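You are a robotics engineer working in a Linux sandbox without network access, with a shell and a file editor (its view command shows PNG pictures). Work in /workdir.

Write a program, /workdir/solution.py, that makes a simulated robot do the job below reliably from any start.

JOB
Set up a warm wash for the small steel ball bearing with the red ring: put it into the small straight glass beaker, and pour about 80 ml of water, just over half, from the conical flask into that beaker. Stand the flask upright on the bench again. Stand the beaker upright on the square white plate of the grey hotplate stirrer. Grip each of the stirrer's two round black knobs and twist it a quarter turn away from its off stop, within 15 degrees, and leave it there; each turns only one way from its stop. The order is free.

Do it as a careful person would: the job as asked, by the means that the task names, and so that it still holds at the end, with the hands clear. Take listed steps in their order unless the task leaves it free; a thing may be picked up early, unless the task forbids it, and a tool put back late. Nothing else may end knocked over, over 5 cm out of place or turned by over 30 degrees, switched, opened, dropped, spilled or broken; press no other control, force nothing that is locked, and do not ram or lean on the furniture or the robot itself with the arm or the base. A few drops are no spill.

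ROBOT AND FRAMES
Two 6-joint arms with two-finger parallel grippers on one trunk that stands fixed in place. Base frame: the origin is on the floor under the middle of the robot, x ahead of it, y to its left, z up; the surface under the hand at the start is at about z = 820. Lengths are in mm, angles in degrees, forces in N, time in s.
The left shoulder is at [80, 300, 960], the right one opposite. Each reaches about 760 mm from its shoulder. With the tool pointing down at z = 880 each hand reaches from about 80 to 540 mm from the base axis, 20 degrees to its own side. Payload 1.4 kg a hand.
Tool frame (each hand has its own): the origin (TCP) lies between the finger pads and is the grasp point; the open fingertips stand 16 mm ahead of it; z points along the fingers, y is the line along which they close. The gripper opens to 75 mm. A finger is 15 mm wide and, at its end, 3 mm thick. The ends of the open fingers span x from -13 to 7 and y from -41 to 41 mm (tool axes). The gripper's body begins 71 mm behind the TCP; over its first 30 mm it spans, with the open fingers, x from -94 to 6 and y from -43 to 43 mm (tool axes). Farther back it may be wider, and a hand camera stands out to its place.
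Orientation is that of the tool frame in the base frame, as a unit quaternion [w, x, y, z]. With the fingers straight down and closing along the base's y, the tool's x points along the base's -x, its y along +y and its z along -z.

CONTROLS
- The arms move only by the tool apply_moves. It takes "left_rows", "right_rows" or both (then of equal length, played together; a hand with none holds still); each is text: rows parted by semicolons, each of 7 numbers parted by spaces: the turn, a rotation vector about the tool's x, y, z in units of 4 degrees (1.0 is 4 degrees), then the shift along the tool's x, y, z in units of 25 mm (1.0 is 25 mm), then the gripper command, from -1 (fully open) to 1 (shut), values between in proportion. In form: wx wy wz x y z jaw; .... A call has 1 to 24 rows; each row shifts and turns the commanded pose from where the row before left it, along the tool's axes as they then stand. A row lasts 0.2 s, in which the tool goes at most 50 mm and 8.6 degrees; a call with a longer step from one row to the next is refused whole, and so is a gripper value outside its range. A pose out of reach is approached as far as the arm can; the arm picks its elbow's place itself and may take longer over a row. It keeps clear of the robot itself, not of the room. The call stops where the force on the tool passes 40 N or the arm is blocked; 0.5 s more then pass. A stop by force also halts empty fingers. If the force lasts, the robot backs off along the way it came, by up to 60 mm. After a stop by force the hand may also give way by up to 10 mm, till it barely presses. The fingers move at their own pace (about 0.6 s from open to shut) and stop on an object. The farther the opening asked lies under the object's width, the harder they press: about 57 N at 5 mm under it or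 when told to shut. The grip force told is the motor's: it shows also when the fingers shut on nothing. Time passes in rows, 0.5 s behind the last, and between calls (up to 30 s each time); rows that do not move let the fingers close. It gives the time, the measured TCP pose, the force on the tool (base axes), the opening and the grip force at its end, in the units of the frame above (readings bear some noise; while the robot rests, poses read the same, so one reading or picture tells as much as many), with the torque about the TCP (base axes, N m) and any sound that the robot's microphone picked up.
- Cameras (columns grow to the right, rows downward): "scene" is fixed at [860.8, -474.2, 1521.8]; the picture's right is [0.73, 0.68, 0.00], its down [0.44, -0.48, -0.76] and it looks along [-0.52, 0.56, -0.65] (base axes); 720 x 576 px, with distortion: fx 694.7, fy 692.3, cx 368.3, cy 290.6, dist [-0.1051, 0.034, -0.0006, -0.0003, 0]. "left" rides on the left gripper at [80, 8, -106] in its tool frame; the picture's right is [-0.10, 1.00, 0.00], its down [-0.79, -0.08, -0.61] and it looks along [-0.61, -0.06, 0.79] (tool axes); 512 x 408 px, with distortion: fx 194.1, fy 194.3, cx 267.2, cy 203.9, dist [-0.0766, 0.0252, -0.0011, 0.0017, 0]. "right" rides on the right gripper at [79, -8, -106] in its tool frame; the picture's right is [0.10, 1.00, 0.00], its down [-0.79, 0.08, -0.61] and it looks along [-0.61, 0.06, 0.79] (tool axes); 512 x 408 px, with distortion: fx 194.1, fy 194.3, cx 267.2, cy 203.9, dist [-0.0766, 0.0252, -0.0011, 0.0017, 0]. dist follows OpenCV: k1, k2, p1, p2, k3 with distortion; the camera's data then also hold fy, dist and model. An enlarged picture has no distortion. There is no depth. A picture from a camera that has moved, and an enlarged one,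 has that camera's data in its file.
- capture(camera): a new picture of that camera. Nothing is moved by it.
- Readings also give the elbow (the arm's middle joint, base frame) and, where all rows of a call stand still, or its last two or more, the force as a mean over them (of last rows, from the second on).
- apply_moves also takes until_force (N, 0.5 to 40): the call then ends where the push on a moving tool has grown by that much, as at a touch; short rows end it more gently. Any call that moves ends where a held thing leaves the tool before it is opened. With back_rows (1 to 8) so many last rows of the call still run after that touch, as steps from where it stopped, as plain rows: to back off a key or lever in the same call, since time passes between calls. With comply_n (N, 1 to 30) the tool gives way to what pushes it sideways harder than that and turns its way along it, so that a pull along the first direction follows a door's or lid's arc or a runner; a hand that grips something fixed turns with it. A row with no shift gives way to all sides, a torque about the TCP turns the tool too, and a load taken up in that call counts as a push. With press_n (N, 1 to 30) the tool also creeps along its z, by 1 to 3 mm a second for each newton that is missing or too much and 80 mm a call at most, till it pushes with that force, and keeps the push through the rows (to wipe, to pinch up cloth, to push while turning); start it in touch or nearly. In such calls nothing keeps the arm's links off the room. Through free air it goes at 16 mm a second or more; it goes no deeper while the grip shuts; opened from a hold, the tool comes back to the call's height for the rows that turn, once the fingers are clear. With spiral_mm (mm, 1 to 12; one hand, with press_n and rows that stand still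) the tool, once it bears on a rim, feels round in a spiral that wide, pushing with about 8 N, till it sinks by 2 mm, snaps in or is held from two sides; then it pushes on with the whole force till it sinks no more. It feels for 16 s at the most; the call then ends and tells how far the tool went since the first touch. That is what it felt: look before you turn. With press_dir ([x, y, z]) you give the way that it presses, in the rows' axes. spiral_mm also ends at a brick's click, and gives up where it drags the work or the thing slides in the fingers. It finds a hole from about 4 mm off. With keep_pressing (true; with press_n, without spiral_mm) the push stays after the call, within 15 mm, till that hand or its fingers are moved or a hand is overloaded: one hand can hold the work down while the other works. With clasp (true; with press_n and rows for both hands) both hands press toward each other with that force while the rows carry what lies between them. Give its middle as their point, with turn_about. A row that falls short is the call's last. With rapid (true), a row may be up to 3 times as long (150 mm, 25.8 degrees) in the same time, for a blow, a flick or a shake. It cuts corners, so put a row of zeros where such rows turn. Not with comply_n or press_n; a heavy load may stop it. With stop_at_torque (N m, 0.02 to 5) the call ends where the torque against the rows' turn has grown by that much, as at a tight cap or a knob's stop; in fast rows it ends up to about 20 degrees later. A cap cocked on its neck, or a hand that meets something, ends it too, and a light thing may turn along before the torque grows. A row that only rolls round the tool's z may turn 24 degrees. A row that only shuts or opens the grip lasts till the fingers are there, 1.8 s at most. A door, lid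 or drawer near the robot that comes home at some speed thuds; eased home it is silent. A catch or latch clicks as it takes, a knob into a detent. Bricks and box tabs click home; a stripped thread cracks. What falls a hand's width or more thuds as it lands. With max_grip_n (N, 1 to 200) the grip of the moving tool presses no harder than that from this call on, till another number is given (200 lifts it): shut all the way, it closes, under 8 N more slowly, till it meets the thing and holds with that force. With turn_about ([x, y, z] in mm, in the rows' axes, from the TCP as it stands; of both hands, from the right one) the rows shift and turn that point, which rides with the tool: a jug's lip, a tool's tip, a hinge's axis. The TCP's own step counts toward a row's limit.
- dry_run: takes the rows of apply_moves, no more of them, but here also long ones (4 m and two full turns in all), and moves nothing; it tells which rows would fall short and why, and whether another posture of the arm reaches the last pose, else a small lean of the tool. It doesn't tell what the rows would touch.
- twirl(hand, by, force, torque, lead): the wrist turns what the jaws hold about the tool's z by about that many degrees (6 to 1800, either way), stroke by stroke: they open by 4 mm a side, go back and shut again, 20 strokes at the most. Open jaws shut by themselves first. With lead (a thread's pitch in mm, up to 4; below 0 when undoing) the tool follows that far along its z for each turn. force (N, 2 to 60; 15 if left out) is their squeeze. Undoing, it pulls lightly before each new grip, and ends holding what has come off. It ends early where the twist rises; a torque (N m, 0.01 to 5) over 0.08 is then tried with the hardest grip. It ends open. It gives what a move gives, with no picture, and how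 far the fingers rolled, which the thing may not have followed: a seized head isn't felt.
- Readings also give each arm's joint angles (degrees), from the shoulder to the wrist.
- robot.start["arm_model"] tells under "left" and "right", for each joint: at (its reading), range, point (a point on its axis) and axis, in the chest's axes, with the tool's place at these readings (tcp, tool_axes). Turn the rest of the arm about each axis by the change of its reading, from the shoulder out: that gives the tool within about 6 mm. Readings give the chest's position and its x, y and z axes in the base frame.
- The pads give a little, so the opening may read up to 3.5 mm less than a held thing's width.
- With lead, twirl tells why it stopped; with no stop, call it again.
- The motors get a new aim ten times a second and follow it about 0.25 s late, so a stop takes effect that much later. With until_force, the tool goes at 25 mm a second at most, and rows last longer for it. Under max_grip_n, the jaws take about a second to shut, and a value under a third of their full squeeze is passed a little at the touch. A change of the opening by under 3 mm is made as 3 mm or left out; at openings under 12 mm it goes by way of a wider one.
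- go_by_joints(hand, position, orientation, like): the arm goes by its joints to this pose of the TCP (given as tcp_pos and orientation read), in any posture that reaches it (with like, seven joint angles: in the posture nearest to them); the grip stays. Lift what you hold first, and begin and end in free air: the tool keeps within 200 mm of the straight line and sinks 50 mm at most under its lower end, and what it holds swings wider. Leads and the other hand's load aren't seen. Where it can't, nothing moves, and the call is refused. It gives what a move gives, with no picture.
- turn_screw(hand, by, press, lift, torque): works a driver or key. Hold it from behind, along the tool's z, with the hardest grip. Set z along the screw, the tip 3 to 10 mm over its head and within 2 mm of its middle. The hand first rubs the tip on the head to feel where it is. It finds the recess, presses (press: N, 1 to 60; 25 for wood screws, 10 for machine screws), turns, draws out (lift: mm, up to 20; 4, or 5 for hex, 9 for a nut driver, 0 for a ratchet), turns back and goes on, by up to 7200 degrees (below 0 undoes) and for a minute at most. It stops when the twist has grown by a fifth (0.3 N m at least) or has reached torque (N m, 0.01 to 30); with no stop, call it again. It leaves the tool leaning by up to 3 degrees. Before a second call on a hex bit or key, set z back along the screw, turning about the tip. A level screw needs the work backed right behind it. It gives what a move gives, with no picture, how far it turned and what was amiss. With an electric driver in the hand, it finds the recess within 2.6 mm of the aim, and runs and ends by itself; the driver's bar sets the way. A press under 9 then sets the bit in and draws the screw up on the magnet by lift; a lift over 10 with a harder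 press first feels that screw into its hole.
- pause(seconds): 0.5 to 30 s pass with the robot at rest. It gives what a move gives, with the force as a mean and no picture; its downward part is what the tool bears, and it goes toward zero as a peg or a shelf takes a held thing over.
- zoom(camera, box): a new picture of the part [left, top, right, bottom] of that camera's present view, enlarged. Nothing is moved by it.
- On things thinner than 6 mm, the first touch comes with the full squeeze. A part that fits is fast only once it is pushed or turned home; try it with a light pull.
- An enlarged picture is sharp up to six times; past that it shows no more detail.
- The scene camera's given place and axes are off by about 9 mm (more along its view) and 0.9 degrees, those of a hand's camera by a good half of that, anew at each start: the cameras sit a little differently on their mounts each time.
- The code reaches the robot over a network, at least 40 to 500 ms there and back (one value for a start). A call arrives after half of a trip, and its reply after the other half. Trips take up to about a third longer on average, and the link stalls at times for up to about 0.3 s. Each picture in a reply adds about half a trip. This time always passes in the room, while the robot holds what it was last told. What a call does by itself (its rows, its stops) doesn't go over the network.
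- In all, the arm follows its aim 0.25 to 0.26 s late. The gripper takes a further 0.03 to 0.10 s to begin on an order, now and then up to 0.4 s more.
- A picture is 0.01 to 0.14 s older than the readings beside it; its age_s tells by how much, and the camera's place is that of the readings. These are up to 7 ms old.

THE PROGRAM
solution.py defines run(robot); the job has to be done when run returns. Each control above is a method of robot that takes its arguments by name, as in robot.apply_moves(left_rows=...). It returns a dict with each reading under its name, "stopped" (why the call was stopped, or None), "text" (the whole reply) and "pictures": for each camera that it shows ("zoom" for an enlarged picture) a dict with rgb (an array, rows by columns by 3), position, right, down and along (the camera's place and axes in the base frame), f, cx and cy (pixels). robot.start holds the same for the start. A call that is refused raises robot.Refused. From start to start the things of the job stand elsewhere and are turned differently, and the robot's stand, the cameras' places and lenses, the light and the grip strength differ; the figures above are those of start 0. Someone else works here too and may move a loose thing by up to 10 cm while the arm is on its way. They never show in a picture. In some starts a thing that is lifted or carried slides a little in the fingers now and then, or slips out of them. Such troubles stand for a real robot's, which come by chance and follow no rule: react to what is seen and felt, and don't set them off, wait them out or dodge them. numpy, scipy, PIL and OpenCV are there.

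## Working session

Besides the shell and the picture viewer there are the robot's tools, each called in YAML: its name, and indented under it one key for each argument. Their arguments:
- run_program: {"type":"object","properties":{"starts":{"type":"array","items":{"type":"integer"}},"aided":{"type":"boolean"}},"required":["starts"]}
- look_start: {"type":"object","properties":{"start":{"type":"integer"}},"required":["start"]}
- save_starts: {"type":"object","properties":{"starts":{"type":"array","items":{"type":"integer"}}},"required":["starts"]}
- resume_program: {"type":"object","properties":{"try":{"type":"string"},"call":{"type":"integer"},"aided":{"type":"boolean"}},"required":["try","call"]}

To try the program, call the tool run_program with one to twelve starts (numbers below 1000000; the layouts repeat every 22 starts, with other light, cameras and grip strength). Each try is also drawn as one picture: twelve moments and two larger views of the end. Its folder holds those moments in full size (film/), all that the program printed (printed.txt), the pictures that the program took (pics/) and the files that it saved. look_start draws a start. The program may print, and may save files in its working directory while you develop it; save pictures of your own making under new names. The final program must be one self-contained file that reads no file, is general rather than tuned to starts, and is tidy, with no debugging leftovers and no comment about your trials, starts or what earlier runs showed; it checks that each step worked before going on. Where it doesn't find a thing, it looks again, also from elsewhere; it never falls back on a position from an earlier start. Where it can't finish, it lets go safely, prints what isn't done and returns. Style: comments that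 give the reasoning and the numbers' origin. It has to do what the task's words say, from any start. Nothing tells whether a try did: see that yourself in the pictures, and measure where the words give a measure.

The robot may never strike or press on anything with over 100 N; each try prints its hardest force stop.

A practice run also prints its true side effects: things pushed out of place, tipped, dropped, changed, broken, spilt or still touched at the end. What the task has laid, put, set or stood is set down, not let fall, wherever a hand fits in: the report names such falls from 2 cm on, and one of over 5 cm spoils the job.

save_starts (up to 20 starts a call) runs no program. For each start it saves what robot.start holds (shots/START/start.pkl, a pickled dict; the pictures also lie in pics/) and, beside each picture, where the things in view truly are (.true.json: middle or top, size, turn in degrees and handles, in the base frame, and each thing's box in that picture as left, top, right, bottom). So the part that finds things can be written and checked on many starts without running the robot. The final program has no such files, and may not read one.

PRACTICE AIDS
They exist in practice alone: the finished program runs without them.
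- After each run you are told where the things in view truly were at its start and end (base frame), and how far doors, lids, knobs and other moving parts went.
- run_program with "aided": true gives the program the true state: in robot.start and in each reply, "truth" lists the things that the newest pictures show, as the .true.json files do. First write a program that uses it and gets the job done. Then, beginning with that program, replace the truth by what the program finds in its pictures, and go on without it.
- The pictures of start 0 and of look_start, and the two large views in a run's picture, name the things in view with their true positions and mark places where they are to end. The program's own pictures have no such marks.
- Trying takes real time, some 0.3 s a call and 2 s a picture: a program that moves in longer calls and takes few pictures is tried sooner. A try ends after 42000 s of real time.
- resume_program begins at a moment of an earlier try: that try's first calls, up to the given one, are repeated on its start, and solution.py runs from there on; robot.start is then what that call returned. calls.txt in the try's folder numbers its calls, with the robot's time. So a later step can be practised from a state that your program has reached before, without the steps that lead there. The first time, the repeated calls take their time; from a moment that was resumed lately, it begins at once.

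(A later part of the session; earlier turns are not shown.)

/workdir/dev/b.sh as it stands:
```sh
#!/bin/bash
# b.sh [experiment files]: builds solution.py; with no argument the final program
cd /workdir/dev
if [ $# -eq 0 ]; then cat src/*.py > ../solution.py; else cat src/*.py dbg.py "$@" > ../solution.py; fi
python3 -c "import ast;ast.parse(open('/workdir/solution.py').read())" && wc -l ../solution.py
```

```bash
cd /workdir/dev && cat src/30_shapes.py src/40_survey.py; cat e11.py dbg.py
```

```text
# ---------------------------------------------------------------- the things
# Sizes are those of the things themselves: a 6004 bearing, 250 ml glassware, a 180 mm plate.
# The origin of each lies under its middle, z up. scale is the number of pixels to a mm at
# which its edges are best matched, and sure the score from which a match is believed.
# A thing is taken with the jaws at opening, where it is grip wide and grip_z high; pitches gives
# the dips of the fingers that may be used, each with what it costs in the planner's merit.

class Round:
    """Something that is the same all round; profile lists (z, radius) of the room it takes."""
    red, scale, sure = False, 1.4, 0.42
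    freedom = [1.0, 1.0, 0.1, 20, 20, 3]

    @classmethod
    def distance(cls, points):
        z, radius = np.transpose(cls.profile)
        out = np.c_[norm(points[:, :2], axis=1) - np.interp(points[:, 2], z, radius), points[:, 2] - cls.height]
        return norm(np.maximum(out, 0), axis=1) + np.minimum(out.max(1), 0)

    @classmethod
    def skin(cls):
        return np.vstack([arc(radius, z, 12)[:, :3] for z, radius in cls.profile])


class Vessel(Round):
    """Glassware; cavity lists (z, radius) of its inside, in keeping with its graduation."""

    @classmethod
    def bore(cls, z):
        return np.interp(z, *np.transpose(cls.cavity))

    @classmethod
    def volume(cls, level):
        """The ml that it holds up to that height."""
        floor = cls.cavity[0][0]
        return np.pi * np.mean(cls.bore(np.linspace(floor, level, 50)) ** 2) * (level - floor) / 1000


class Bearing(Round):
    name, red, scale, sure = "bearing", True, 3.0, 0.45
    radius, height, grams, ml = 21.0, 12.0, 70.0, 12.9
    opening, grip = 66.0, 42.0
    pitches = {72: 0, 62: 2, 52: 4, 42: 7}  # steep fingers take the least room in the beaker's mouth
    profile = [(0, radius), (height, radius)]

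    @staticmethod
    def outline(eye):
        return np.vstack([arc(12.6, 11.5, 30, -1), arc(17.7, 11.5, 40, 1)])  # the red ring


class Beaker(Vessel):
    name = "beaker"
    radius, height, grams = 35.0, 95.0, 90.0
    opening, grip, grip_z = OPEN, 70.0, 62.0
    pitches = {13: 10, 17: 4, 21: 1, 25: 0, 35: 7}  # flatter reaches further, but holds it near the rim
    cavity = [(4.0, 33.4), (height, 33.4)]
    profile = [(0, radius), (47, radius), (height, radius + 1)]
    rim, rim_z, wall, foot, foot_z = 34.7, 93.8, 33.8, 33.0, -0.5

    @classmethod
    def outline(cls, eye):
        front = azimuth(eye)  # water hides the far side of the foot
        return np.vstack([arc(cls.rim, cls.rim_z, 64), arc(cls.foot, cls.foot_z, 32, 0, front - 90, front + 90),
                          flanks(eye, (cls.wall, 5), (cls.wall, 90), 24)])


class Flask(Vessel):
    name = "flask"
    radius, height, neck, grams = 42.0, 145.0, 17.0, 90.0
    opening, grip, grip_z = OPEN, 50.0, 80.0  # by the cone, so that the neck can come down to the rim
    pitches = {16: 2, 25: 0, 35: 6}
    taper = 0.5  # mm by which the cone narrows for each mm of height
    # A round weir passes 0.6 * sqrt(g * bore) * head^2, here in ml/s; a film stays behind the lip.
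    weir, film = 0.34, 1.7
    cavity = [(1.5, 40.6), (106.0, 15.5), (height, 15.5)]
    profile = [(0, radius), (8, radius), (58, 29.5), (107, neck), (height, neck + 2)]
    rim, rim_z, wall, shoulder, belly, foot, foot_z = 17.8, 143.5, 15.5, 106.0, 40.6, 41.2, 3.0

    @classmethod
    def outline(cls, eye):
        front = azimuth(eye)
        return np.vstack([arc(cls.rim, cls.rim_z, 40), arc(cls.foot, cls.foot_z, 36, 0, front - 85, front + 85),
                          flanks(eye, (cls.belly, 8), (cls.wall, cls.shoulder), 28),
                          flanks(eye, (cls.wall, cls.shoulder), (cls.wall, 140), 10)])

    @classmethod
    def head(cls, water, tilt):
        """By how many mm so many ml stand above the sill of the tilted flask."""
        z, heads = np.arange(cls.cavity[0][0] + 0.5, cls.height), np.arange(-10.0, 25.0)
        radius, cos, sin = cls.bore(z), np.cos(np.radians(tilt)), np.sin(np.radians(tilt))
        surfaces = (z * cos - radius * sin).max() + heads[:, None]
        chord = np.clip((z * cos - surfaces) / sin / radius, -1, 1)
        volumes = (radius ** 2 * (np.arccos(chord) - chord * np.sqrt(1 - chord ** 2))).sum(1) / 1000
        return np.interp(water, volumes, heads)

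    @classmethod
    def outflow(cls, water, tilts):
        """The ml that run out while it is held at each of the tilts for one row of 0.2 s."""
        left = water
        for tilt in tilts:
            left -= 0.2 * cls.weir * max(cls.head(left, tilt) - cls.film, 0) ** 2
        return water - left


class Jug(Round):
    name = "measuring jug"
    radius, height = 60.0, 145.0
    profile = [(0, 108), (height, 108)]  # with the handle, whichever way it points
    rim, rim_z, wall, low, foot, foot_z = 59.0, 144.0, 58.5, 48.0, 47.0, 1.0

    @classmethod
    def outline(cls, eye):
        return np.vstack([arc(cls.rim, cls.rim_z, 70), arc(cls.foot, cls.foot_z, 40),
                          flanks(eye, (cls.low, 5), (cls.wall, 140), 24)])


class Knob:
    """A round skirt with a bar across it; z points out of the panel, x along the white pointer."""
    name, red, scale, sure = "knob", False, 3.0, 0.55
    radius, skirt, height, bar, opening = 17.0, 13.5, 27.0, 9.0, 50.0
    freedom = [1, 1, 20, 4, 4, 4]

    @classmethod
    def pointer(cls):
        corners = [[x, y, cls.height] for x, y in ((5.6, -1.4), (16.2, -1.4), (16.2, 1.4), (5.6, 1.4))]
        return np.vstack([line(corners[i - 1], corners[i], n, 1) for i, n in enumerate((4, 10, 2, 10))])

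    @classmethod
    def outline(cls, eye):
        return np.vstack([cls.pointer(), arc(16.5, 6, 12, -1, 30, 150), arc(16.5, 6, 12, -1, 210, 330)])


class Stirrer:
    """Its origin lies on the bench under the middle of the plate; the knobs face -x."""
    name, red, scale, sure = "stirrer", False, 1.3, 0.7
    radius, height, half = 90.0, 100.0, 88.2
    edge_z = 98.5
    freedom = [8, 8, 8, 40, 40, 40]
    # The panel leans back by 8.6 degrees; at the off stop a pointer stands upright.
    knobs = [pose(rot([0, 8.6 - 90, 0]), [-146.0, y, 48.0]) for y in (45.0, -45.0)]

    @classmethod
    def outline(cls, eye):
        parts = []
        for angle in (0, 90, 180, 270):
            middle, along = heading(angle) * cls.half + UP * cls.edge_z, heading(angle + 90) * (cls.half - 5)
            parts.append(line(middle - along, middle + along, 24, 1))
        parts += [moved(Knob.pointer(), knob) for knob in cls.knobs if unit(apply(inv(knob), eye))[2] > 0.45]
        return np.vstack(parts)

    @classmethod
    def distance(cls, points):
        def box(middle, half):
            out = abs(points - middle) - half
            return norm(np.maximum(out, 0), axis=1) + np.minimum(out.max(1), 0)
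        on_knobs = [apply(inv(knob), points) for knob in cls.knobs]
        parts = [np.maximum(box([-16, 0, 0], [136, 100, 86]), on_knobs[0][:, 2]), box([0, 0, 0], [90, 90, 100])]
        for local in on_knobs:
            out = np.c_[norm(local[:, :2], axis=1) - Knob.radius, abs(local[:, 2]) - Knob.height]
            parts.append(norm(np.maximum(out, 0), axis=1))
        return np.min(parts, 0)

    @staticmethod
    def skin():
        return np.vstack([grid([-90, 90], [-90, 90], [100]), grid([-173], [-62, 62], [35])])


class Fingers:
    """The tips of the open fingers, dark against the bench, in the tool's axes."""
    name, red, sure, height = "fingers", False, 0.7, -30.0
    freedom = [0.5, 0.5, 0.6, 15, 15, 15]
    # Round one finger, from its back over the tip to its sloping edge; y counts from the pad.
    corners = np.array([(7, 17.3, -38), (7.5, 6.65, -14.2), (7.3, 2.2, 12.5), (7, 0, 13.5),
                        (-4.8, 0, 14), (-16.5, 0, 2.5), (-24, 0, -9)])

    @classmethod
    def outline(cls, eye):
        return np.vstack([line(*(cls.corners[i:i + 2] + [0, OPEN / 2, 0]) * [1, side, 1], n, -side)
                          for side in (1, -1) for i, n in enumerate((12, 16, 6, 10, 6, 6))])

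    @classmethod
    def hulls(cls, width):
        """Convex pieces of the gripper that hide the view of its own camera."""
        root = np.vstack([cls.corners[[0, 1, 6]], grid([7, -55], [0, 30], [-66])])
        return [(piece + [0, width / 2, 0]) * [1, side, 1] for piece in (cls.corners[1:], root)
                for side in (1, -1)] + [grid([-4, -90], [-55, 55], [-68, -105])]


# ---------------------------------------------------------------- where everything truly is

class Survey:
    """One least-squares estimate of the cameras' mounts, the arms' errors and the things' places.

    The hands lie up to 6 degrees from where they are read, which is 5 cm at the far side of
    the bench. Each sighting of a thing of known size ties a camera to that thing; together they
    give an offset for each joint, the error of the TCP at its first place and the mounts.
    """

    def __init__(self):
        self.values, self.priors, self.sightings = {}, {}, []
        self.first = {}  # each arm's angles at the start
        for side in SIDES:  # the sigmas follow the robot's data sheet
            self.add(side, np.zeros(9), [0.6, 0.6, 0.8, 3.5, 3.5, 3.5, 4, 4, 4])
            self.add(side + " camera", np.zeros(6), [0.4, 0.4, 0.4, 4, 4, 5])
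        self.add("scene camera", np.zeros(6), [0.8, 0.8, 0.8, 8, 8, 14])
        self.add("bench", [820.0], [2.0])

    def add(self, key, value, sigma):
        self.values[key] = np.array(value, float)
        self.priors[key] = (np.array(value, float), np.array(sigma, float))

    def error(self, side, q):
        """What turns the tool's pose as read at the angles q into the true one."""
        v = self.values[side]
        offsets = np.r_[v[0], np.cumsum(v[1:4]), v[4:6]]
        first = links(side, self.first[side] + offsets)[0] - links(side, self.first[side])[0]
        return shift(v[6:] - first[:3, 3]) @ links(side, q + offsets)[0] @ inv(links(side, q)[0])

    def true_pose(self, side, read):
        return self.error(side, joints(side, read)) @ read

    def read_angles(self, side, true):
        v = self.values[side]
        offsets = np.r_[v[0], np.cumsum(v[1:4]), v[4:6]]
        first = links(side, self.first[side] + offsets)[0] - links(side, self.first[side])[0]
        return joints(side, shift(first[:3, 3] - v[6:]) @ true) - offsets

    def camera(self, picture):
        T = picture.read_pose @ twist(self.values[picture.camera + " camera"])
        return self.error(picture.camera, picture.angles) @ T if picture.camera in SIDES else T

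    def place(self, key):
        x, y, z, yaw = self.values[key]
        return pose(rot([0, 0, yaw]), [x, y, z + self.values["bench"][0]])

    def note(self, match, key, tilt, depth):
        """Add a sighting. Beside the edges' noise it errs by tilt and by a share of its distance."""
        eye = inv(match.T)[:3, 3]
        spread = np.diag(np.square([tilt] * 3 + [0.3 if key is None else 0.6 + 0.003 * norm(eye)] * 3))
        spread[3:, 3:] += np.outer(eye, eye) * depth ** 2
        weight = np.linalg.solve(np.eye(6) + match.weight @ spread, match.weight)
        values, vectors = np.linalg.eigh((weight + weight.T) / 2)
        p = match.picture
        view = SimpleNamespace(camera=p.camera, read_pose=p.read_pose, angles=p.angles, tool=p.tool)
        self.sightings.append((view, key, inv(match.T), (vectors * np.sqrt(np.maximum(values, 0))).T))

    def misfit(self, sighting):
        view, key, seen, weight = sighting  # no key: the hand's own fingers were seen
        thing = self.place(key) if key else self.error(view.camera, view.angles) @ view.tool
        return weight @ untwist(seen @ inv(self.camera(view)) @ thing)

    def solve(self, rounds=2):
        """Gauss-Newton steps, in which a sighting that fits badly counts for less."""
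        ends = np.cumsum([len(v) for v in self.values.values()])
        columns = {key: np.arange(end - len(v), end) for (key, v), end in zip(self.values.items(), ends)}
        mean, sigma = (np.concatenate(part) for part in zip(*self.priors.values()))
        for _ in range(rounds):
            H = np.diag(sigma ** -2)
            g = (np.concatenate(list(self.values.values())) - mean) / sigma ** 2
            for sighting in self.sightings:
                camera, miss = sighting[0].camera, self.misfit(sighting)
                J = np.zeros((6, len(g)))
                for key in {camera, camera + " camera", "bench", sighting[1]} & set(self.values):
                    for i, column in enumerate(columns[key]):
                        self.values[key][i] += 0.01
                        J[:, column] = (self.misfit(sighting) - miss) / 0.01
                        self.values[key][i] -= 0.01
                trust = min(1.0, 4.0 / max(norm(miss), 1e-6))
                H += trust * J.T @ J
                g += trust * J.T @ miss
            step = np.linalg.solve(H, g)
            for key, value in self.values.items():
                value -= step[columns[key]]

@after(Eyes,'sight_load')
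def _(s,r,arm):
    G=arm.pose@arm.hold; sh=arm.load
    if tilt_of(G)>30:
        for c in s.CAMERAS:
            if c!=arm.side and s.in_view(c,apply(G,sh.skin()))>.6:
                p=s.zoom(c,apply(G,sh.skin()),30,sh.scale); m=search(p,sh,inv(p.pose)@shifts(grid(*[span(9,1.5)]*3))@G,[1,1,.1,4,4,4],1.3,3); P('ext',c,round(m.score,2),apply(m.pose,72*UP).round(),tilt_of(m.pose))
_pl=Arm.play
def pl(s,aims):
    _pl(s,aims)
    if s.load is Flask and tilt_of(s.pose@s.hold)>55: P('tilted',len(aims),apply(s.pose@s.hold,72.5*UP).round(),tilt_of(s.pose@s.hold),tt(Flask),tt(Beaker))
Arm.play=pl
@after(Job,'gauge_poured')
def _(s,r): s.eyes.zoom('scene',s.eyes.spot(Beaker)+Beaker.skin(),110,2); P('puddles')

# ======================================================== development layer
import pickle, time, os, traceback
np.set_printoptions(precision=1, suppress=True, linewidth=200)
NM={Bearing:'bearing',Beaker:'water beaker',Flask:'conical flask',Jug:'measuring jug',Stirrer:'plate'}
TRUTH={}
class Rec:
    def __init__(s,robot,replay=None):
        s.r=robot; s.Refused=getattr(robot,'Refused',ValueError); s.log=[]; s.replay=replay or []; s.t=0
        s.start=s.replay[0][2] if s.replay else robot.start
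        s.log.append(('start',{},s.pack(s.start))); s.start=s.unpack(s.start); s.see(s.start)
    def pack(s,r):
        r=dict(r); r['pictures']={k:dict(p,rgb=cv2.imencode('.png',p['rgb'])[1] if p['rgb'].ndim==3 else p['rgb']) for k,p in r.get('pictures',{}).items()}; return r
    def unpack(s,r):
        r=dict(r); r['pictures']={k:dict(p,rgb=cv2.imdecode(p['rgb'],1) if p['rgb'].ndim<3 else p['rgb']) for k,p in r.get('pictures',{}).items()}; return r
    def see(s,r):
        s.t=r.get('t',s.t)
        for t in r.get('truth') or []: TRUTH[t['name']]=t
    def __getattr__(s,name):
        def call(**kw):
            n=len(s.log)
            if n<len(s.replay):
                assert s.replay[n][0]==name,(n,name,s.replay[n][0]); r=s.unpack(s.replay[n][2])
            else: r=getattr(s.r,name)(**kw)
            s.log.append((name,kw,s.pack(r))); s.see(r)
            if r.get('stopped'): P('STOPPED',r['stopped'])
            if 'sound' in r: P('SOUND',r['sound'])
            return r
        return call
REC=None; MOVES=[]; EXTRA=[]
DBG=open('dbg.txt','w')
T0=time.time()
def P(*a): print(f'[{len(REC.log)-1} {REC.t:.0f}s {(time.time()-T0)/60:.1f}m]',*a,flush=True,file=DBG)
def tspot(shape):
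    t=TRUTH.get(NM[shape])
    if not t: return np.full(3,np.nan)
    return np.r_[t['top'][:2],820] if shape is Stirrer else np.r_[t['centre'][:2],t['foot_top_z'][0]]
def after(cls,name):
    def deco(f):
        old=getattr(cls,name)
        def new(s,*a,**k):
            r=old(s,*a,**k); f(s,r,*a,**k); return r
        setattr(cls,name,new)
    return deco
@after(Eyes,'sight')
def _(s,r,shape,near,*a,**k): P(' sight',shape.name,near,[(m.picture.camera[0],round(float(m.score),2),round(float(m.seen),2),(m.pose[:3,3]-near).round(1).tolist()) for m in r])
@after(Eyes,'look')
def _(s,r,shape,*a,**k):
    if r: P(' look',shape.name,s.spot(shape),'err',s.spot(shape)-tspot(shape))
@after(Eyes,'sight_stirrer')
def _(s,r,camera,place,doubt): P(' stirrer',camera,round(r.score,2),round(r.seen,2),untwist(inv(place)@r.pose))
@after(Eyes,'sight_fingers')
def _(s,r,side): P(' fingers',side,r,s.survey.values[side+' camera'])
_play=Arm.play
def play(s,aims,**k):
    a0=s.aim; r=_play(s,aims,**k)
    MOVES.append((s.side,[joints(s.side,T) for T in [a0,*aims]],joints(s.side,s.read_pose),r,s.load and s.load.name,0)); return r
Arm.play=play
MISS=[]
@after(Arm,'move')
def _(s,r,*poses,**k): MISS.append(round(float(norm(s.pose[:3,3]-poses[-1][:3,3])),1))
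def tt(shape):
    t=TRUTH.get(NM[shape],{}); return '<'+' '.join(str(round(x)) for x in t.get('centre',[]))+f" t{t.get('tilt')}>"
@after(Eyes,'water_line')
def _(s,r,v,am): P('line',v.name,[(round(float(a[0])),round(float(r[am==a[0]][0]),2)) for a in peaks(r,am[:,None],12,2)])
@after(Job,'gauge_poured')
def _(s,r): P('POURED',r,s.poured,'of',s.supply)
@after(Job,'stroke')
def _(s,r,a): P('stroke',a,r[0],r.max())
@after(Job,'bring_to_beaker')
def _(s,r,arm,*a): P('brought',arm.side,r if len(r)==3 else '',tt(arm.load),tt(Beaker))
@after(Eyes,'red_in_beaker')
def _(s,r): P('red',r)
@after(Eyes,'pointer')
def _(s,r,place,arm): P('pointer',round(r[0],1),SC[-1],untwist(inv(place)@r[1])[3:],[TRUTH.get(f'stirrer plate {n} dial',{}).get('now') for n in ('heat','stir')])
_lg=Arm.let_go
def lg(s,o):
    if s.load: P('let go',s.load.name,tt(s.load),tt(Beaker) if s.load is Bearing else '')
    return _lg(s,o)
Arm.let_go=lg
import builtins
def print(*a,**k):
    builtins.print(*a,**k)
    if 'file' not in k: P('PRINT',*a)
def tilt_of(T): return round(float(np.degrees(np.arccos(T[2,2]))),1)
_sl=Eyes.sight_load
def sl(s,arm):
    h=arm.hold; LM.clear(); r=_sl(s,arm); T=arm.pose@arm.hold; d=lambda m:(round(float(m.score),2),untwist(inv(arm.pose)@m.pose@inv(h)).round(1).tolist())
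    P('load',arm.load.name,'CHANGED' if h is not arm.hold else '',*d(LM[0]),*d(max(LM[1:],key=lambda m:m.score)),'mid',apply(T,[0,0,arm.load.height/2]).round(),tilt_of(T),tt(arm.load))
LM=[]
@after(Match,'__init__')
def _(s,r,*a,**k): LM.append(s); del LM[:-30]
Eyes.sight_load=sl
SC=[]; _search=search
def search(*a,**k):
    m=_search(*a,**k); SC.append((m.picture.camera[0],round(float(m.score),2))); return m
@after(Arm,'jaws')
def _(s,r,w,**k): P(' jaws',s.side,w,'->',s.width,'tcp',s.pose[:3,3],'yaw/pitch',round(azimuth(s.pose[:3,2])),round(-np.degrees(np.arcsin(s.pose[2,2]))))
@after(Hands,'take')
def _(s,arm,shape,*a): P('took',shape.name,arm.width,apply(arm.pose@arm.hold,[0,0,shape.height/2]),tt(shape),'lag',Arm.MOTORS@(joints(arm.side,arm.aim)-joints(arm.side,arm.read_pose)),'sag',arm.last_sag)
@after(Job,'survey_bench')
def _(s,r): report(s)
def report(job):
    S=job.survey
    P('survey st err',job.eyes.spot(Stirrer)-tspot(Stirrer),job.eyes.spot(Stirrer),'yaw',S.values[job.eyes.keys[Stirrer]][3].round(1),'L',S.values['left'],'R',S.values['right'],'misfit',np.array([norm(S.misfit(x)) for x in S.sightings]))
RESUME=None; main=run
def run(robot):
    global REC
    REC=Rec(robot,pickle.load(open(RESUME[0],'rb'))[0][:RESUME[1]+1] if RESUME else None); t=time.process_time()
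    try: main(REC)
    except Exception: print(traceback.format_exc())
    P('cpu',round(time.process_time()-t),'miss',np.percentile(MISS,[50,90,100]))
    if robot is not None: pickle.dump((REC.log,MOVES,EXTRA),open('log.pkl','wb'))
_lo=Arm.lower
def lo(s,T):
    n=len(REC.log); h=s.pose[2,3]; t0=tt(s.load); _lo(s,T); P('lower',len(REC.log)-n,round(h-s.pose[2,3],1),t0,tt(s.load))
Arm.lower=lo
_ca=Arm.check_aim
def ca(s,T):
    a=s.aim; _ca(s,T)
    if a is not s.aim: P('AIM corrected',s.side,untwist(inv(a)@s.aim))
Arm.check_aim=ca
```

```bash
cd /workdir/dev && wc -l out/sim2.txt && grep -c "Not done" out/sim2.txt; ./b.sh e11.py && cp ../solution.py builds/016.py
```

```text
66 out/sim2.txt
0
1739 ../solution.py
```

run_program:
  starts: [66,67,69,71,72,73,74,80,82,83,86,87]

```text
start 66: the program ran to its end; ended at 290 s after 195 calls; force stops 0; side effects: none; picture: runs/016_start66/film.png
truly, at the start (base frame, mm): bearing middle [352.0, 119.0, 826.0], turned 116.0 degrees; water beaker middle [487.0, 34.0, 867.0], turned -121.0 degrees; conical flask middle [462.0, -215.0, 892.0], turned -38.0 degrees; plate top [711.0, -65.0, 920.0], turned -90.0 degrees; stirrer plate heat dial middle [554.0, -20.0, 870.0], turned to 270.0 degrees (shut 270.0, open 0.0); stirrer plate stir dial middle [554.0, -110.0, 870.0], turned to 0.0 degrees (shut 0.0, open 180.0); measuring jug middle [540.0, 381.0, 892.0], turned -179.0 degrees; stirring rod middle [415.0, 630.0, 823.0], turned -90.0 degrees; ultrasonic bath timer knob middle [731.0, 266.0, 852.0], turned to 0.0 degrees (shut 0.0, open 270.0); blue wipe middle [548.0, 648.0, 821.0], its own corners [[646.0, 773.0, 821.0], [430.0, 748.0, 821.0], [454.0, 529.0, 821.0], [670.0, 555.0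, 821.0]], 100% lying open; stirrer plate middle [695.0, -65.0, 870.0], turned -90.0 degrees; sponge middle [445.0, -700.0, 836.0]; ultrasonic bath middle [827.0, 300.0, 910.0], turned -90.0 degrees; bath lid middle [827.0, 300.0, 1016.0], turned -90.0 degrees
truly, at the end (base frame, mm): bearing middle [707.0, -62.0, 930.0], turned 110.0 degrees; water beaker middle [711.0, -60.0, 967.0], turned -126.0 degrees; conical flask middle [457.0, -315.0, 892.0], turned -43.0 degrees; wet bench top top [625.0, -150.0, 820.0], turned -90.0 degrees; plate top [711.0, -65.0, 920.0], turned -90.0 degrees; stirrer plate heat dial middle [554.0, -20.0, 870.0], turned to 180.2 degrees (shut 270.0, open 0.0); stirrer plate stir dial middle [554.0, -110.0, 870.0], turned to 90.0 degrees (shut 0.0, open 180.0); measuring jug middle [540.0, 381.0, 892.0], turned -179.0 degrees; stirring rod middle [415.0, 630.0, 823.0], turned -90.0 degrees
truly, parts that move: stirrer plate heat dial turns from 270 (shut) to 0 (open) degrees: 270 at the start, 180.2 to 270 on the way, 180.2 at the end; stirrer plate stir dial turns from 0 (shut) to 180 (open) degrees: 0 at the start, 0 to 90 on the way, 90 at the end; ultrasonic bath timer knob turns from 0 (shut) to 270 (open) degrees: 0 at the start, 0 to 0 on the way, 0 at the end; ultrasonic bath power button slides from 0 (shut) to 2 (open) mm: -0 at the start, -0 to -0 on the way, -0 at the end
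The beaker holds 83 ml of water.
The job is done.

start 67: the program ran to its end; ended at 279 s after 195 calls; force stops 0; side effects: none; picture: runs/016_start67/film.png
truly, at the start (base frame, mm): bearing middle [462.0, -63.0, 826.0], turned -158.0 degrees; water beaker middle [457.0, 105.0, 867.0], turned 166.0 degrees; conical flask middle [501.0, -284.0, 892.0], turned -127.0 degrees; plate top [711.0, -65.0, 920.0], turned -90.0 degrees; stirrer plate heat dial middle [554.0, -20.0, 870.0], turned to 270.0 degrees (shut 270.0, open 0.0); stirrer plate stir dial middle [554.0, -110.0, 870.0], turned to 0.0 degrees (shut 0.0, open 180.0); measuring jug middle [535.0, 380.0, 892.0], turned 180.0 degrees; ultrasonic bath timer knob middle [731.0, 266.0, 852.0], turned to 0.0 degrees (shut 0.0, open 270.0); stirring rod middle [415.0, 630.0, 823.0], turned -90.0 degrees; ultrasonic bath power button middle [737.0, 205.0, 846.0], slid to -0.0 (shut 0.0, open 2.0); blue wipe middle [548.0, 648.0, 821.0], its own corners [[646.0, 773.0, 821.0], [430.0, 748.0, 821.0], [454.0, 529.0, 821.0], [670.0, 555.0, 821.0]], 100% lying open; sponge middle [445.0, -700.0, 836.0]; ultrasonic bath middle [827.0, 300.0, 910.0], turned -90.0 degrees; bath lid middle [827.0, 300.0, 1016.0], turned -90.0 degrees
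truly, at the end (base frame, mm): bearing middle [707.0, -60.0, 930.0], turned -163.0 degrees; water beaker middle [711.0, -61.0, 967.0], turned 145.0 degrees; conical flask middle [502.0, -324.0, 892.0], turned -134.0 degrees; wet bench top top [625.0, -150.0, 820.0], turned -90.0 degrees; plate top [711.0, -65.0, 920.0], turned -90.0 degrees; stirrer plate heat dial middle [554.0, -20.0, 870.0], turned to 180.2 degrees (shut 270.0, open 0.0); stirrer plate stir dial middle [554.0, -110.0, 870.0], turned to 89.7 degrees (shut 0.0, open 180.0); measuring jug middle [535.0, 380.0, 892.0], turned 180.0 degrees; stirring rod middle [415.0, 630.0, 823.0], turned -90.0 degrees
truly, parts that move: stirrer plate heat dial turns from 270 (shut) to 0 (open) degrees: 270 at the start, 180.2 to 270 on the way, 180.2 at the end; stirrer plate stir dial turns from 0 (shut) to 180 (open) degrees: 0 at the start, 0 to 89.7 on the way, 89.7 at the end; ultrasonic bath timer knob turns from 0 (shut) to 270 (open) degrees: 0 at the start, 0 to 0 on the way, 0 at the end; ultrasonic bath power button slides from 0 (shut) to 2 (open) mm: -0 at the start, -0 to -0 on the way, -0 at the end
The beaker holds 84 ml of water.
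The job is done.

start 69: the program ran to its end; ended at 299 s after 185 calls; force stops 0; side effects: none; picture: runs/016_start69/film.png
truly, at the start (base frame, mm): bearing middle [344.0, 31.0, 826.0], turned -136.0 degrees; water beaker middle [580.0, 148.0, 867.0], turned -96.0 degrees; conical flask middle [436.0, -196.0, 892.0], turned -54.0 degrees; plate top [711.0, -15.0, 920.0], turned -90.0 degrees; stirrer plate heat dial middle [554.0, 30.0, 870.0], turned to 270.0 degrees (shut 270.0, open 0.0); stirrer plate stir dial middle [554.0, -60.0, 870.0], turned to 0.0 degrees (shut 0.0, open 180.0); measuring jug middle [535.0, 430.0, 892.0], turned 180.0 degrees; ultrasonic bath timer knob middle [731.0, 316.0, 852.0], turned to 0.0 degrees (shut 0.0, open 270.0); ultrasonic bath power button middle [737.0, 255.0, 846.0], slid to -0.0 (shut 0.0, open 2.0); sponge middle [445.0, -650.0, 836.0]; stirrer plate middle [695.0, -15.0, 870.0], turned -90.0 degrees; blue wipe middle [548.0, 698.0, 821.0], its own corners [[646.0, 823.0, 821.0], [430.0, 798.0, 821.0], [454.0, 579.0, 821.0], [670.0, 605.0, 821.0]], 100% lying open; ultrasonic bath middle [827.0, 350.0, 910.0], turned -90.0 degrees; bath lid middle [827.0, 350.0, 1016.0], turned -90.0 degrees
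truly, at the end (base frame, mm): bearing middle [699.0, -14.0, 930.0], turned -95.0 degrees; water beaker middle [702.0, -11.0, 967.0], turned -81.0 degrees; conical flask middle [435.0, -256.0, 892.0], turned -57.0 degrees; wet bench top top [625.0, -100.0, 820.0], turned -90.0 degrees; plate top [711.0, -15.0, 920.0], turned -90.0 degrees; stirrer plate heat dial middle [554.0, 30.0, 870.0], turned to 180.0 degrees (shut 270.0, open 0.0); stirrer plate stir dial middle [554.0, -60.0, 870.0], turned to 90.6 degrees (shut 0.0, open 180.0); measuring jug middle [535.0, 430.0, 892.0], turned 180.0 degrees; sponge middle [445.0, -650.0, 836.0]
truly, parts that move: stirrer plate heat dial turns from 270 (shut) to 0 (open) degrees: 270 at the start, 180 to 270 on the way, 180 at the end; stirrer plate stir dial turns from 0 (shut) to 180 (open) degrees: 0 at the start, 0 to 90.9 on the way, 90.6 at the end; ultrasonic bath timer knob turns from 0 (shut) to 270 (open) degrees: 0 at the start, 0 to 0 on the way, 0 at the end; ultrasonic bath power button slides from 0 (shut) to 2 (open) mm: -0 at the start, -0 to -0 on the way, -0 at the end
The beaker holds 78 ml of water.
The job is done.

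start 71: the program ran to its end; ended at 238 s after 191 calls; force stops 0; side effects: none; picture: runs/016_start71/film.png
truly, at the start (base frame, mm): bearing middle [489.0, 1.0, 826.0], turned 123.0 degrees; water beaker middle [413.0, 84.0, 867.0], turned 94.0 degrees; conical flask middle [451.0, -122.0, 892.0], turned -29.0 degrees; plate top [761.0, -15.0, 920.0], turned -90.0 degrees; stirrer plate heat dial middle [604.0, 30.0, 870.0], turned to 270.0 degrees (shut 270.0, open 0.0); stirrer plate stir dial middle [604.0, -60.0, 870.0], turned to 0.0 degrees (shut 0.0, open 180.0); measuring jug middle [585.0, 430.0, 892.0], turned 180.0 degrees; sponge middle [495.0, -650.0, 836.0]; ultrasonic bath timer knob middle [781.0, 316.0, 852.0], turned to 0.0 degrees (shut 0.0, open 270.0); stirring rod middle [465.0, 680.0, 823.0], turned -90.0 degrees; ultrasonic bath power button middle [787.0, 255.0, 846.0], slid to -0.0 (shut 0.0, open 2.0); blue wipe middle [598.0, 698.0, 821.0], its own corners [[696.0, 823.0, 821.0], [480.0, 798.0, 821.0], [504.0, 579.0, 821.0], [720.0, 605.0, 821.0]], 100% lying open
truly, at the end (base frame, mm): water beaker middle [743.0, -23.0, 967.0], turned 68.0 degrees; conical flask middle [454.0, -261.0, 892.0], turned -48.0 degrees; wet bench top top [675.0, -100.0, 820.0], turned -90.0 degrees; plate top [761.0, -15.0, 920.0], turned -90.0 degrees; stirrer plate heat dial middle [604.0, 30.0, 870.0], turned to 180.2 degrees (shut 270.0, open 0.0); stirrer plate stir dial middle [604.0, -60.0, 870.0], turned to 90.4 degrees (shut 0.0, open 180.0); measuring jug middle [585.0, 430.0, 892.0], turned 180.0 degrees
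truly, parts that move: stirrer plate heat dial turns from 270 (shut) to 0 (open) degrees: 270 at the start, 180.2 to 270 on the way, 180.2 at the end; stirrer plate stir dial turns from 0 (shut) to 180 (open) degrees: 0 at the start, 0 to 90.4 on the way, 90.4 at the end; ultrasonic bath timer knob turns from 0 (shut) to 270 (open) degrees: 0 at the start, 0 to 0 on the way, 0 at the end; ultrasonic bath power button slides from 0 (shut) to 2 (open) mm: -0 at the start, -0 to -0 on the way, -0 at the end
The beaker holds 78 ml of water.
The job is done.

start 72: the program ran to its end; ended at 299 s after 205 calls; force stops 0; side effects: none; picture: runs/016_start72/film.png
truly, at the start (base frame, mm): bearing middle [493.0, 264.0, 826.0], turned -102.0 degrees; water beaker middle [401.0, 267.0, 867.0], turned 174.0 degrees; conical flask middle [463.0, -181.0, 892.0], turned -111.0 degrees; wet bench top top [675.0, 100.0, 820.0], turned -90.0 degrees; plate top [761.0, 185.0, 920.0], turned -90.0 degrees; stirrer plate heat dial middle [604.0, 230.0, 870.0], turned to 270.0 degrees (shut 270.0, open 0.0); stirrer plate stir dial middle [604.0, 140.0, 870.0], turned to 0.0 degrees (shut 0.0, open 180.0); sponge middle [495.0, -450.0, 836.0]; wet bench top drawer middle [516.0, -600.0, 672.0], slid to 0.0 (shut 0.0, open 360.0); measuring jug middle [585.0, 630.0, 892.0], turned 180.0 degrees
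truly, at the end (base frame, mm): water beaker middle [758.0, 184.0, 967.0], turned -152.0 degrees; conical flask middle [461.0, -182.0, 892.0], turned -112.0 degrees; wet bench top top [675.0, 100.0, 820.0], turned -90.0 degrees; plate top [761.0, 185.0, 920.0], turned -90.0 degrees; stirrer plate heat dial middle [604.0, 230.0, 870.0], turned to 179.8 degrees (shut 270.0, open 0.0); stirrer plate stir dial middle [604.0, 140.0, 870.0], turned to 90.3 degrees (shut 0.0, open 180.0); sponge middle [495.0, -450.0, 836.0]; sample vial S1 middle [475.0, -640.0, 854.0], turned -94.0 degrees
truly, parts that move: stirrer plate heat dial turns from 270 (shut) to 0 (open) degrees: 270 at the start, 179.7 to 270 on the way, 179.8 at the end; stirrer plate stir dial turns from 0 (shut) to 180 (open) degrees: 0 at the start, 0 to 90.3 on the way, 90.3 at the end; wet bench top drawer slides from 0 (shut) to 360 (open) mm: 0 at the start, 0 to 0 on the way, 0 at the end; ultrasonic bath timer knob turns from 0 (shut) to 270 (open) degrees: 0 at the start, 0 to 0 on the way, 0 at the end; ultrasonic bath power button slides from 0 (shut) to 2 (open) mm: -0 at the start, -0 to -0 on the way, -0 at the end
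The beaker holds 82 ml of water.
The job is done.

start 73: the program ran to its end; ended at 271 s after 197 calls; force stops 0; side effects: none; picture: runs/016_start73/film.png
truly, at the start (base frame, mm): bearing middle [471.0, 45.0, 826.0], turned 123.0 degrees; water beaker middle [424.0, 212.0, 867.0], turned -4.0 degrees; conical flask middle [495.0, -192.0, 892.0], turned -89.0 degrees; plate top [711.0, -65.0, 920.0], turned -90.0 degrees; stirrer plate heat dial middle [554.0, -20.0, 870.0], turned to 270.0 degrees (shut 270.0, open 0.0); stirrer plate stir dial middle [554.0, -110.0, 870.0], turned to 0.0 degrees (shut 0.0, open 180.0); measuring jug middle [535.0, 380.0, 892.0], turned 180.0 degrees; stirring rod middle [415.0, 630.0, 823.0], turned -90.0 degrees; stirrer plate middle [695.0, -65.0, 870.0], turned -90.0 degrees; sponge middle [445.0, -700.0, 836.0]; blue wipe middle [548.0, 648.0, 821.0], its own corners [[646.0, 773.0, 821.0], [430.0, 748.0, 821.0], [454.0, 529.0, 821.0], [670.0, 555.0, 821.0]], 100% lying open; ultrasonic bath timer knob middle [731.0, 266.0, 852.0], turned to 0.0 degrees (shut 0.0, open 270.0); ultrasonic bath power button middle [737.0, 205.0, 846.0], slid to -0.0 (shut 0.0, open 2.0)
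truly, at the end (base frame, mm): bearing middle [722.0, -77.0, 930.0], turned 92.0 degrees; water beaker middle [716.0, -72.0, 967.0], turned -39.0 degrees; conical flask middle [498.0, -314.0, 892.0], turned -106.0 degrees; wet bench top top [625.0, -150.0, 820.0], turned -90.0 degrees; plate top [711.0, -65.0, 920.0], turned -90.0 degrees; stirrer plate heat dial middle [554.0, -20.0, 870.0], turned to 180.4 degrees (shut 270.0, open 0.0); stirrer plate stir dial middle [554.0, -110.0, 870.0], turned to 89.5 degrees (shut 0.0, open 180.0); measuring jug middle [535.0, 380.0, 892.0], turned 180.0 degrees
truly, parts that move: stirrer plate heat dial turns from 270 (shut) to 0 (open) degrees: 270 at the start, 180.4 to 270 on the way, 180.4 at the end; stirrer plate stir dial turns from 0 (shut) to 180 (open) degrees: 0 at the start, 0 to 89.5 on the way, 89.5 at the end; ultrasonic bath timer knob turns from 0 (shut) to 270 (open) degrees: 0 at the start, 0 to 0 on the way, 0 at the end; ultrasonic bath power button slides from 0 (shut) to 2 (open) mm: -0 at the start, -0 to -0 on the way, -0 at the end
The beaker holds 89 ml of water.
The job is done.

start 74: the program ran to its end; ended at 284 s after 194 calls; force stops 0; side effects: none; picture: runs/016_start74/film.png
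truly, at the start (base frame, mm): bearing middle [437.0, 36.0, 826.0], turned -93.0 degrees; water beaker middle [435.0, 140.0, 867.0], turned -50.0 degrees; conical flask middle [470.0, -372.0, 892.0], turned -177.0 degrees; wet bench top top [625.0, -150.0, 820.0], turned -90.0 degrees; plate top [711.0, -65.0, 920.0], turned -90.0 degrees; stirrer plate heat dial middle [554.0, -20.0, 870.0], turned to 270.0 degrees (shut 270.0, open 0.0); stirrer plate stir dial middle [554.0, -110.0, 870.0], turned to 0.0 degrees (shut 0.0, open 180.0); measuring jug middle [535.0, 380.0, 892.0], turned 180.0 degrees; stirring rod middle [415.0, 630.0, 823.0], turned -90.0 degrees; ultrasonic bath timer knob middle [731.0, 266.0, 852.0], turned to 0.0 degrees (shut 0.0, open 270.0); ultrasonic bath power button middle [737.0, 205.0, 846.0], slid to -0.0 (shut 0.0, open 2.0); blue wipe middle [548.0, 648.0, 821.0], its own corners [[646.0, 773.0, 821.0], [430.0, 748.0, 821.0], [454.0, 529.0, 821.0], [670.0, 555.0, 821.0]], 100% lying open; sponge middle [445.0, -700.0, 836.0]; ultrasonic bath middle [827.0, 300.0, 910.0], turned -90.0 degrees; bath lid middle [827.0, 300.0, 1016.0], turned -90.0 degrees
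truly, at the end (base frame, mm): bearing middle [705.0, -59.0, 930.0], turned -128.0 degrees; water beaker middle [707.0, -60.0, 967.0], turned -79.0 degrees; conical flask middle [472.0, -374.0, 892.0], turned -178.0 degrees; wet bench top top [625.0, -150.0, 820.0], turned -90.0 degrees; plate top [711.0, -65.0, 920.0], turned -90.0 degrees; stirrer plate heat dial middle [554.0, -20.0, 870.0], turned to 180.1 degrees (shut 270.0, open 0.0); stirrer plate stir dial middle [554.0, -110.0, 870.0], turned to 90.2 degrees (shut 0.0, open 180.0); measuring jug middle [535.0, 380.0, 892.0], turned 180.0 degrees; stirring rod middle [415.0, 630.0, 823.0], turned -90.0 degrees
truly, parts that move: stirrer plate heat dial turns from 270 (shut) to 0 (open) degrees: 270 at the start, 180.1 to 270 on the way, 180.1 at the end; stirrer plate stir dial turns from 0 (shut) to 180 (open) degrees: 0 at the start, 0 to 90.2 on the way, 90.2 at the end; ultrasonic bath timer knob turns from 0 (shut) to 270 (open) degrees: 0 at the start, 0 to 0 on the way, 0 at the end; ultrasonic bath power button slides from 0 (shut) to 2 (open) mm: -0 at the start, -0 to -0 on the way, -0 at the end
The beaker holds 94 ml of water.
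Not done: about 80 ml of water in the beaker.

start 80: the program ran to its end; ended at 280 s after 200 calls; force stops 0; side effects: none; picture: runs/016_start80/film.png
truly, at the start (base frame, mm): bearing middle [415.0, 164.0, 826.0], turned 176.0 degrees; water beaker middle [542.0, 146.0, 867.0], turned -158.0 degrees; conical flask middle [487.0, -368.0, 892.0], turned -46.0 degrees; wet bench top top [675.0, -150.0, 820.0], turned -90.0 degrees; plate top [761.0, -65.0, 920.0], turned -90.0 degrees; stirrer plate heat dial middle [604.0, -20.0, 870.0], turned to 270.0 degrees (shut 270.0, open 0.0); stirrer plate stir dial middle [604.0, -110.0, 870.0], turned to 0.0 degrees (shut 0.0, open 180.0); measuring jug middle [585.0, 380.0, 892.0], turned 180.0 degrees; stirring rod middle [465.0, 630.0, 823.0], turned -90.0 degrees; ultrasonic bath timer knob middle [781.0, 266.0, 852.0], turned to 0.0 degrees (shut 0.0, open 270.0); ultrasonic bath power button middle [787.0, 205.0, 846.0], slid to -0.0 (shut 0.0, open 2.0); blue wipe middle [598.0, 648.0, 821.0], its own corners [[696.0, 773.0, 821.0], [480.0, 748.0, 821.0], [504.0, 529.0, 821.0], [720.0, 555.0, 821.0]], 100% lying open
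truly, at the end (base frame, mm): bearing middle [740.0, -67.0, 930.0], turned 156.0 degrees; water beaker middle [743.0, -67.0, 967.0], turned -180.0 degrees; conical flask middle [485.0, -369.0, 892.0], turned -48.0 degrees; wet bench top top [675.0, -150.0, 820.0], turned -90.0 degrees; plate top [761.0, -65.0, 920.0], turned -90.0 degrees; stirrer plate heat dial middle [604.0, -20.0, 870.0], turned to 179.9 degrees (shut 270.0, open 0.0); stirrer plate stir dial middle [604.0, -110.0, 870.0], turned to 90.4 degrees (shut 0.0, open 180.0); measuring jug middle [585.0, 380.0, 892.0], turned 180.0 degrees; stirring rod middle [465.0, 630.0, 823.0], turned -90.0 degrees
truly, parts that move: stirrer plate heat dial turns from 270 (shut) to 0 (open) degrees: 270 at the start, 179.8 to 270 on the way, 179.9 at the end; stirrer plate stir dial turns from 0 (shut) to 180 (open) degrees: 0 at the start, 0 to 90.4 on the way, 90.4 at the end; ultrasonic bath timer knob turns from 0 (shut) to 270 (open) degrees: 0 at the start, 0 to 0 on the way, 0 at the end; ultrasonic bath power button slides from 0 (shut) to 2 (open) mm: -0 at the start, -0 to -0 on the way, -0 at the end
The beaker holds 75 ml of water.
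The job is done.

start 82: the program ran to its end; ended at 331 s after 198 calls; force stops 0; side effects: none; picture: runs/016_start82/film.png
truly, at the start (base frame, mm): bearing middle [467.0, 99.0, 826.0], turned 25.0 degrees; water beaker middle [434.0, 247.0, 867.0], turned 58.0 degrees; conical flask middle [411.0, -275.0, 892.0], turned 23.0 degrees; plate top [711.0, -65.0, 920.0], turned -90.0 degrees; stirrer plate heat dial middle [554.0, -20.0, 870.0], turned to 270.0 degrees (shut 270.0, open 0.0); stirrer plate stir dial middle [554.0, -110.0, 870.0], turned to 0.0 degrees (shut 0.0, open 180.0); measuring jug middle [535.0, 380.0, 892.0], turned 180.0 degrees; stirrer plate middle [695.0, -65.0, 870.0], turned -90.0 degrees; stirring rod middle [415.0, 630.0, 823.0], turned -90.0 degrees; funnel middle [855.0, -250.0, 882.0], turned -90.0 degrees; lab bottle middle [875.0, -410.0, 888.0], turned -90.0 degrees; cap middle [875.0, -410.0, 949.0], turned -90.0 degrees; sponge middle [445.0, -700.0, 836.0]; ultrasonic bath timer knob middle [731.0, 266.0, 852.0], turned to 0.0 degrees (shut 0.0, open 270.0); blue wipe middle [548.0, 648.0, 821.0], its own corners [[646.0, 773.0, 821.0], [430.0, 748.0, 821.0], [454.0, 529.0, 821.0], [670.0, 555.0, 821.0]], 100% lying open; ultrasonic bath power button middle [737.0, 205.0, 846.0], slid to -0.0 (shut 0.0, open 2.0)
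truly, at the end (base frame, mm): bearing middle [706.0, -62.0, 930.0], turned 8.0 degrees; water beaker middle [707.0, -63.0, 967.0], turned 21.0 degrees; conical flask middle [406.0, -314.0, 892.0], turned 11.0 degrees; wet bench top top [625.0, -150.0, 820.0], turned -90.0 degrees; plate top [711.0, -65.0, 920.0], turned -90.0 degrees; stirrer plate heat dial middle [554.0, -20.0, 870.0], turned to 180.0 degrees (shut 270.0, open 0.0); stirrer plate stir dial middle [554.0, -110.0, 870.0], turned to 89.7 degrees (shut 0.0, open 180.0); measuring jug middle [535.0, 380.0, 892.0], turned 180.0 degrees; stirring rod middle [415.0, 630.0, 823.0], turned -90.0 degrees
truly, parts that move: stirrer plate heat dial turns from 270 (shut) to 0 (open) degrees: 270 at the start, 180 to 270 on the way, 180 at the end; stirrer plate stir dial turns from 0 (shut) to 180 (open) degrees: 0 at the start, 0 to 89.7 on the way, 89.7 at the end; ultrasonic bath timer knob turns from 0 (shut) to 270 (open) degrees: 0 at the start, 0 to 0 on the way, 0 at the end; ultrasonic bath power button slides from 0 (shut) to 2 (open) mm: -0 at the start, -0 to -0 on the way, -0 at the end
The beaker holds 82 ml of water.
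The job is done.

start 83: the program ran to its end; ended at 387 s after 229 calls; force stops 0; side effects: none; picture: runs/016_start83/film.png
truly, at the start (base frame, mm): bearing middle [485.0, 4.0, 826.0], turned -131.0 degrees; water beaker middle [483.0, 177.0, 867.0], turned -16.0 degrees; conical flask middle [437.0, -167.0, 892.0], turned 119.0 degrees; wet bench top top [675.0, -100.0, 820.0], turned -90.0 degrees; plate top [761.0, -15.0, 920.0], turned -90.0 degrees; stirrer plate heat dial middle [604.0, 30.0, 870.0], turned to 270.0 degrees (shut 270.0, open 0.0); stirrer plate stir dial middle [604.0, -60.0, 870.0], turned to 0.0 degrees (shut 0.0, open 180.0); measuring jug middle [585.0, 430.0, 892.0], turned 180.0 degrees; sponge middle [495.0, -650.0, 836.0]; stirring rod middle [465.0, 680.0, 823.0], turned -90.0 degrees
truly, at the end (base frame, mm): bearing middle [740.0, -26.0, 930.0], turned -139.0 degrees; water beaker middle [740.0, -26.0, 967.0], turned -42.0 degrees; conical flask middle [435.0, -266.0, 892.0], turned 105.0 degrees; wet bench top top [675.0, -100.0, 820.0], turned -90.0 degrees; plate top [761.0, -15.0, 920.0], turned -90.0 degrees; stirrer plate heat dial middle [604.0, 30.0, 870.0], turned to 179.9 degrees (shut 270.0, open 0.0); stirrer plate stir dial middle [604.0, -60.0, 870.0], turned to 90.4 degrees (shut 0.0, open 180.0); measuring jug middle [585.0, 430.0, 892.0], turned 180.0 degrees; sponge middle [495.0, -650.0, 836.0]
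truly, parts that move: stirrer plate heat dial turns from 270 (shut) to 0 (open) degrees: 270 at the start, 179.8 to 270 on the way, 179.9 at the end; stirrer plate stir dial turns from 0 (shut) to 180 (open) degrees: 0 at the start, 0 to 90.4 on the way, 90.4 at the end; ultrasonic bath power button slides from 0 (shut) to 2 (open) mm: -0 at the start, -0 to -0 on the way, -0 at the end; ultrasonic bath timer knob turns from 0 (shut) to 270 (open) degrees: 0 at the start, 0 to 0 on the way, 0 at the end
Trouble: the flask is slipping out of the hand.
The beaker holds 87 ml of water.
The job is done.

start 86: the program ran to its end; ended at 265 s after 197 calls; force stops 0; side effects: none; picture: runs/016_start86/film.png
truly, at the start (base frame, mm): bearing middle [506.0, 6.0, 826.0], turned -147.0 degrees; water beaker middle [415.0, 245.0, 867.0], turned -124.0 degrees; conical flask middle [433.0, -208.0, 892.0], turned 175.0 degrees; plate top [711.0, -65.0, 920.0], turned -90.0 degrees; stirrer plate heat dial middle [554.0, -20.0, 870.0], turned to 270.0 degrees (shut 270.0, open 0.0); stirrer plate stir dial middle [554.0, -110.0, 870.0], turned to 0.0 degrees (shut 0.0, open 180.0); measuring jug middle [535.0, 380.0, 892.0], turned 180.0 degrees; stirring rod middle [415.0, 630.0, 823.0], turned -90.0 degrees; stirrer plate middle [695.0, -65.0, 870.0], turned -90.0 degrees; sponge middle [445.0, -700.0, 836.0]; blue wipe middle [548.0, 648.0, 821.0], its own corners [[646.0, 773.0, 821.0], [430.0, 748.0, 821.0], [454.0, 529.0, 821.0], [670.0, 555.0, 821.0]], 100% lying open
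truly, at the end (base frame, mm): bearing middle [712.0, -64.0, 930.0], turned -176.0 degrees; water beaker middle [710.0, -61.0, 967.0], turned -161.0 degrees; conical flask middle [428.0, -308.0, 892.0], turned 169.0 degrees; wet bench top top [625.0, -150.0, 820.0], turned -90.0 degrees; plate top [711.0, -65.0, 920.0], turned -90.0 degrees; stirrer plate heat dial middle [554.0, -20.0, 870.0], turned to 179.9 degrees (shut 270.0, open 0.0); stirrer plate stir dial middle [554.0, -110.0, 870.0], turned to 89.5 degrees (shut 0.0, open 180.0); measuring jug middle [535.0, 380.0, 892.0], turned 180.0 degrees; stirring rod middle [415.0, 630.0, 823.0], turned -90.0 degrees
truly, parts that move: stirrer plate heat dial turns from 270 (shut) to 0 (open) degrees: 270 at the start, 179.9 to 270 on the way, 179.9 at the end; stirrer plate stir dial turns from 0 (shut) to 180 (open) degrees: 0 at the start, 0 to 89.5 on the way, 89.5 at the end; ultrasonic bath power button slides from 0 (shut) to 2 (open) mm: -0 at the start, -0 to -0 on the way, -0 at the end; ultrasonic bath timer knob turns from 0 (shut) to 270 (open) degrees: 0 at the start, 0 to 0 on the way, 0 at the end
The beaker holds 82 ml of water.
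The job is done.

start 87: the program ran to its end; ended at 284 s after 192 calls; force stops 0; side effects: none; picture: runs/016_start87/film.png
truly, at the start (base frame, mm): bearing middle [392.0, -20.0, 826.0], turned 132.0 degrees; water beaker middle [411.0, 118.0, 867.0], turned -75.0 degrees; conical flask middle [520.0, -346.0, 892.0], turned 120.0 degrees; plate top [711.0, -65.0, 920.0], turned -90.0 degrees; stirrer plate heat dial middle [554.0, -20.0, 870.0], turned to 270.0 degrees (shut 270.0, open 0.0); stirrer plate stir dial middle [554.0, -110.0, 870.0], turned to 0.0 degrees (shut 0.0, open 180.0); measuring jug middle [535.0, 380.0, 892.0], turned 180.0 degrees; ultrasonic bath timer knob middle [731.0, 266.0, 852.0], turned to 0.0 degrees (shut 0.0, open 270.0); stirring rod middle [415.0, 630.0, 823.0], turned -90.0 degrees; stirrer plate middle [695.0, -65.0, 870.0], turned -90.0 degrees; blue wipe middle [548.0, 648.0, 821.0], its own corners [[646.0, 773.0, 821.0], [430.0, 748.0, 821.0], [454.0, 529.0, 821.0], [670.0, 555.0, 821.0]], 100% lying open; sponge middle [445.0, -700.0, 836.0]; ultrasonic bath middle [827.0, 300.0, 910.0], turned -90.0 degrees; bath lid middle [827.0, 300.0, 1016.0], turned -90.0 degrees
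truly, at the end (base frame, mm): bearing middle [709.0, -59.0, 930.0], turned 120.0 degrees; water beaker middle [712.0, -58.0, 967.0], turned -103.0 degrees; conical flask middle [519.0, -345.0, 892.0], turned 122.0 degrees; wet bench top top [625.0, -150.0, 820.0], turned -90.0 degrees; plate top [711.0, -65.0, 920.0], turned -90.0 degrees; stirrer plate heat dial middle [554.0, -20.0, 870.0], turned to 180.1 degrees (shut 270.0, open 0.0); stirrer plate stir dial middle [554.0, -110.0, 870.0], turned to 90.3 degrees (shut 0.0, open 180.0); measuring jug middle [535.0, 380.0, 892.0], turned 180.0 degrees; stirring rod middle [415.0, 630.0, 823.0], turned -90.0 degrees
truly, parts that move: stirrer plate heat dial turns from 270 (shut) to 0 (open) degrees: 270 at the start, 180.1 to 270 on the way, 180.1 at the end; stirrer plate stir dial turns from 0 (shut) to 180 (open) degrees: 0 at the start, 0 to 90.3 on the way, 90.3 at the end; ultrasonic bath timer knob turns from 0 (shut) to 270 (open) degrees: 0 at the start, 0 to 0 on the way, 0 at the end; ultrasonic bath power button slides from 0 (shut) to 2 (open) mm: -0 at the start, -0 to -0 on the way, -0 at the end
The beaker holds 79 ml of water.
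The job is done.
```

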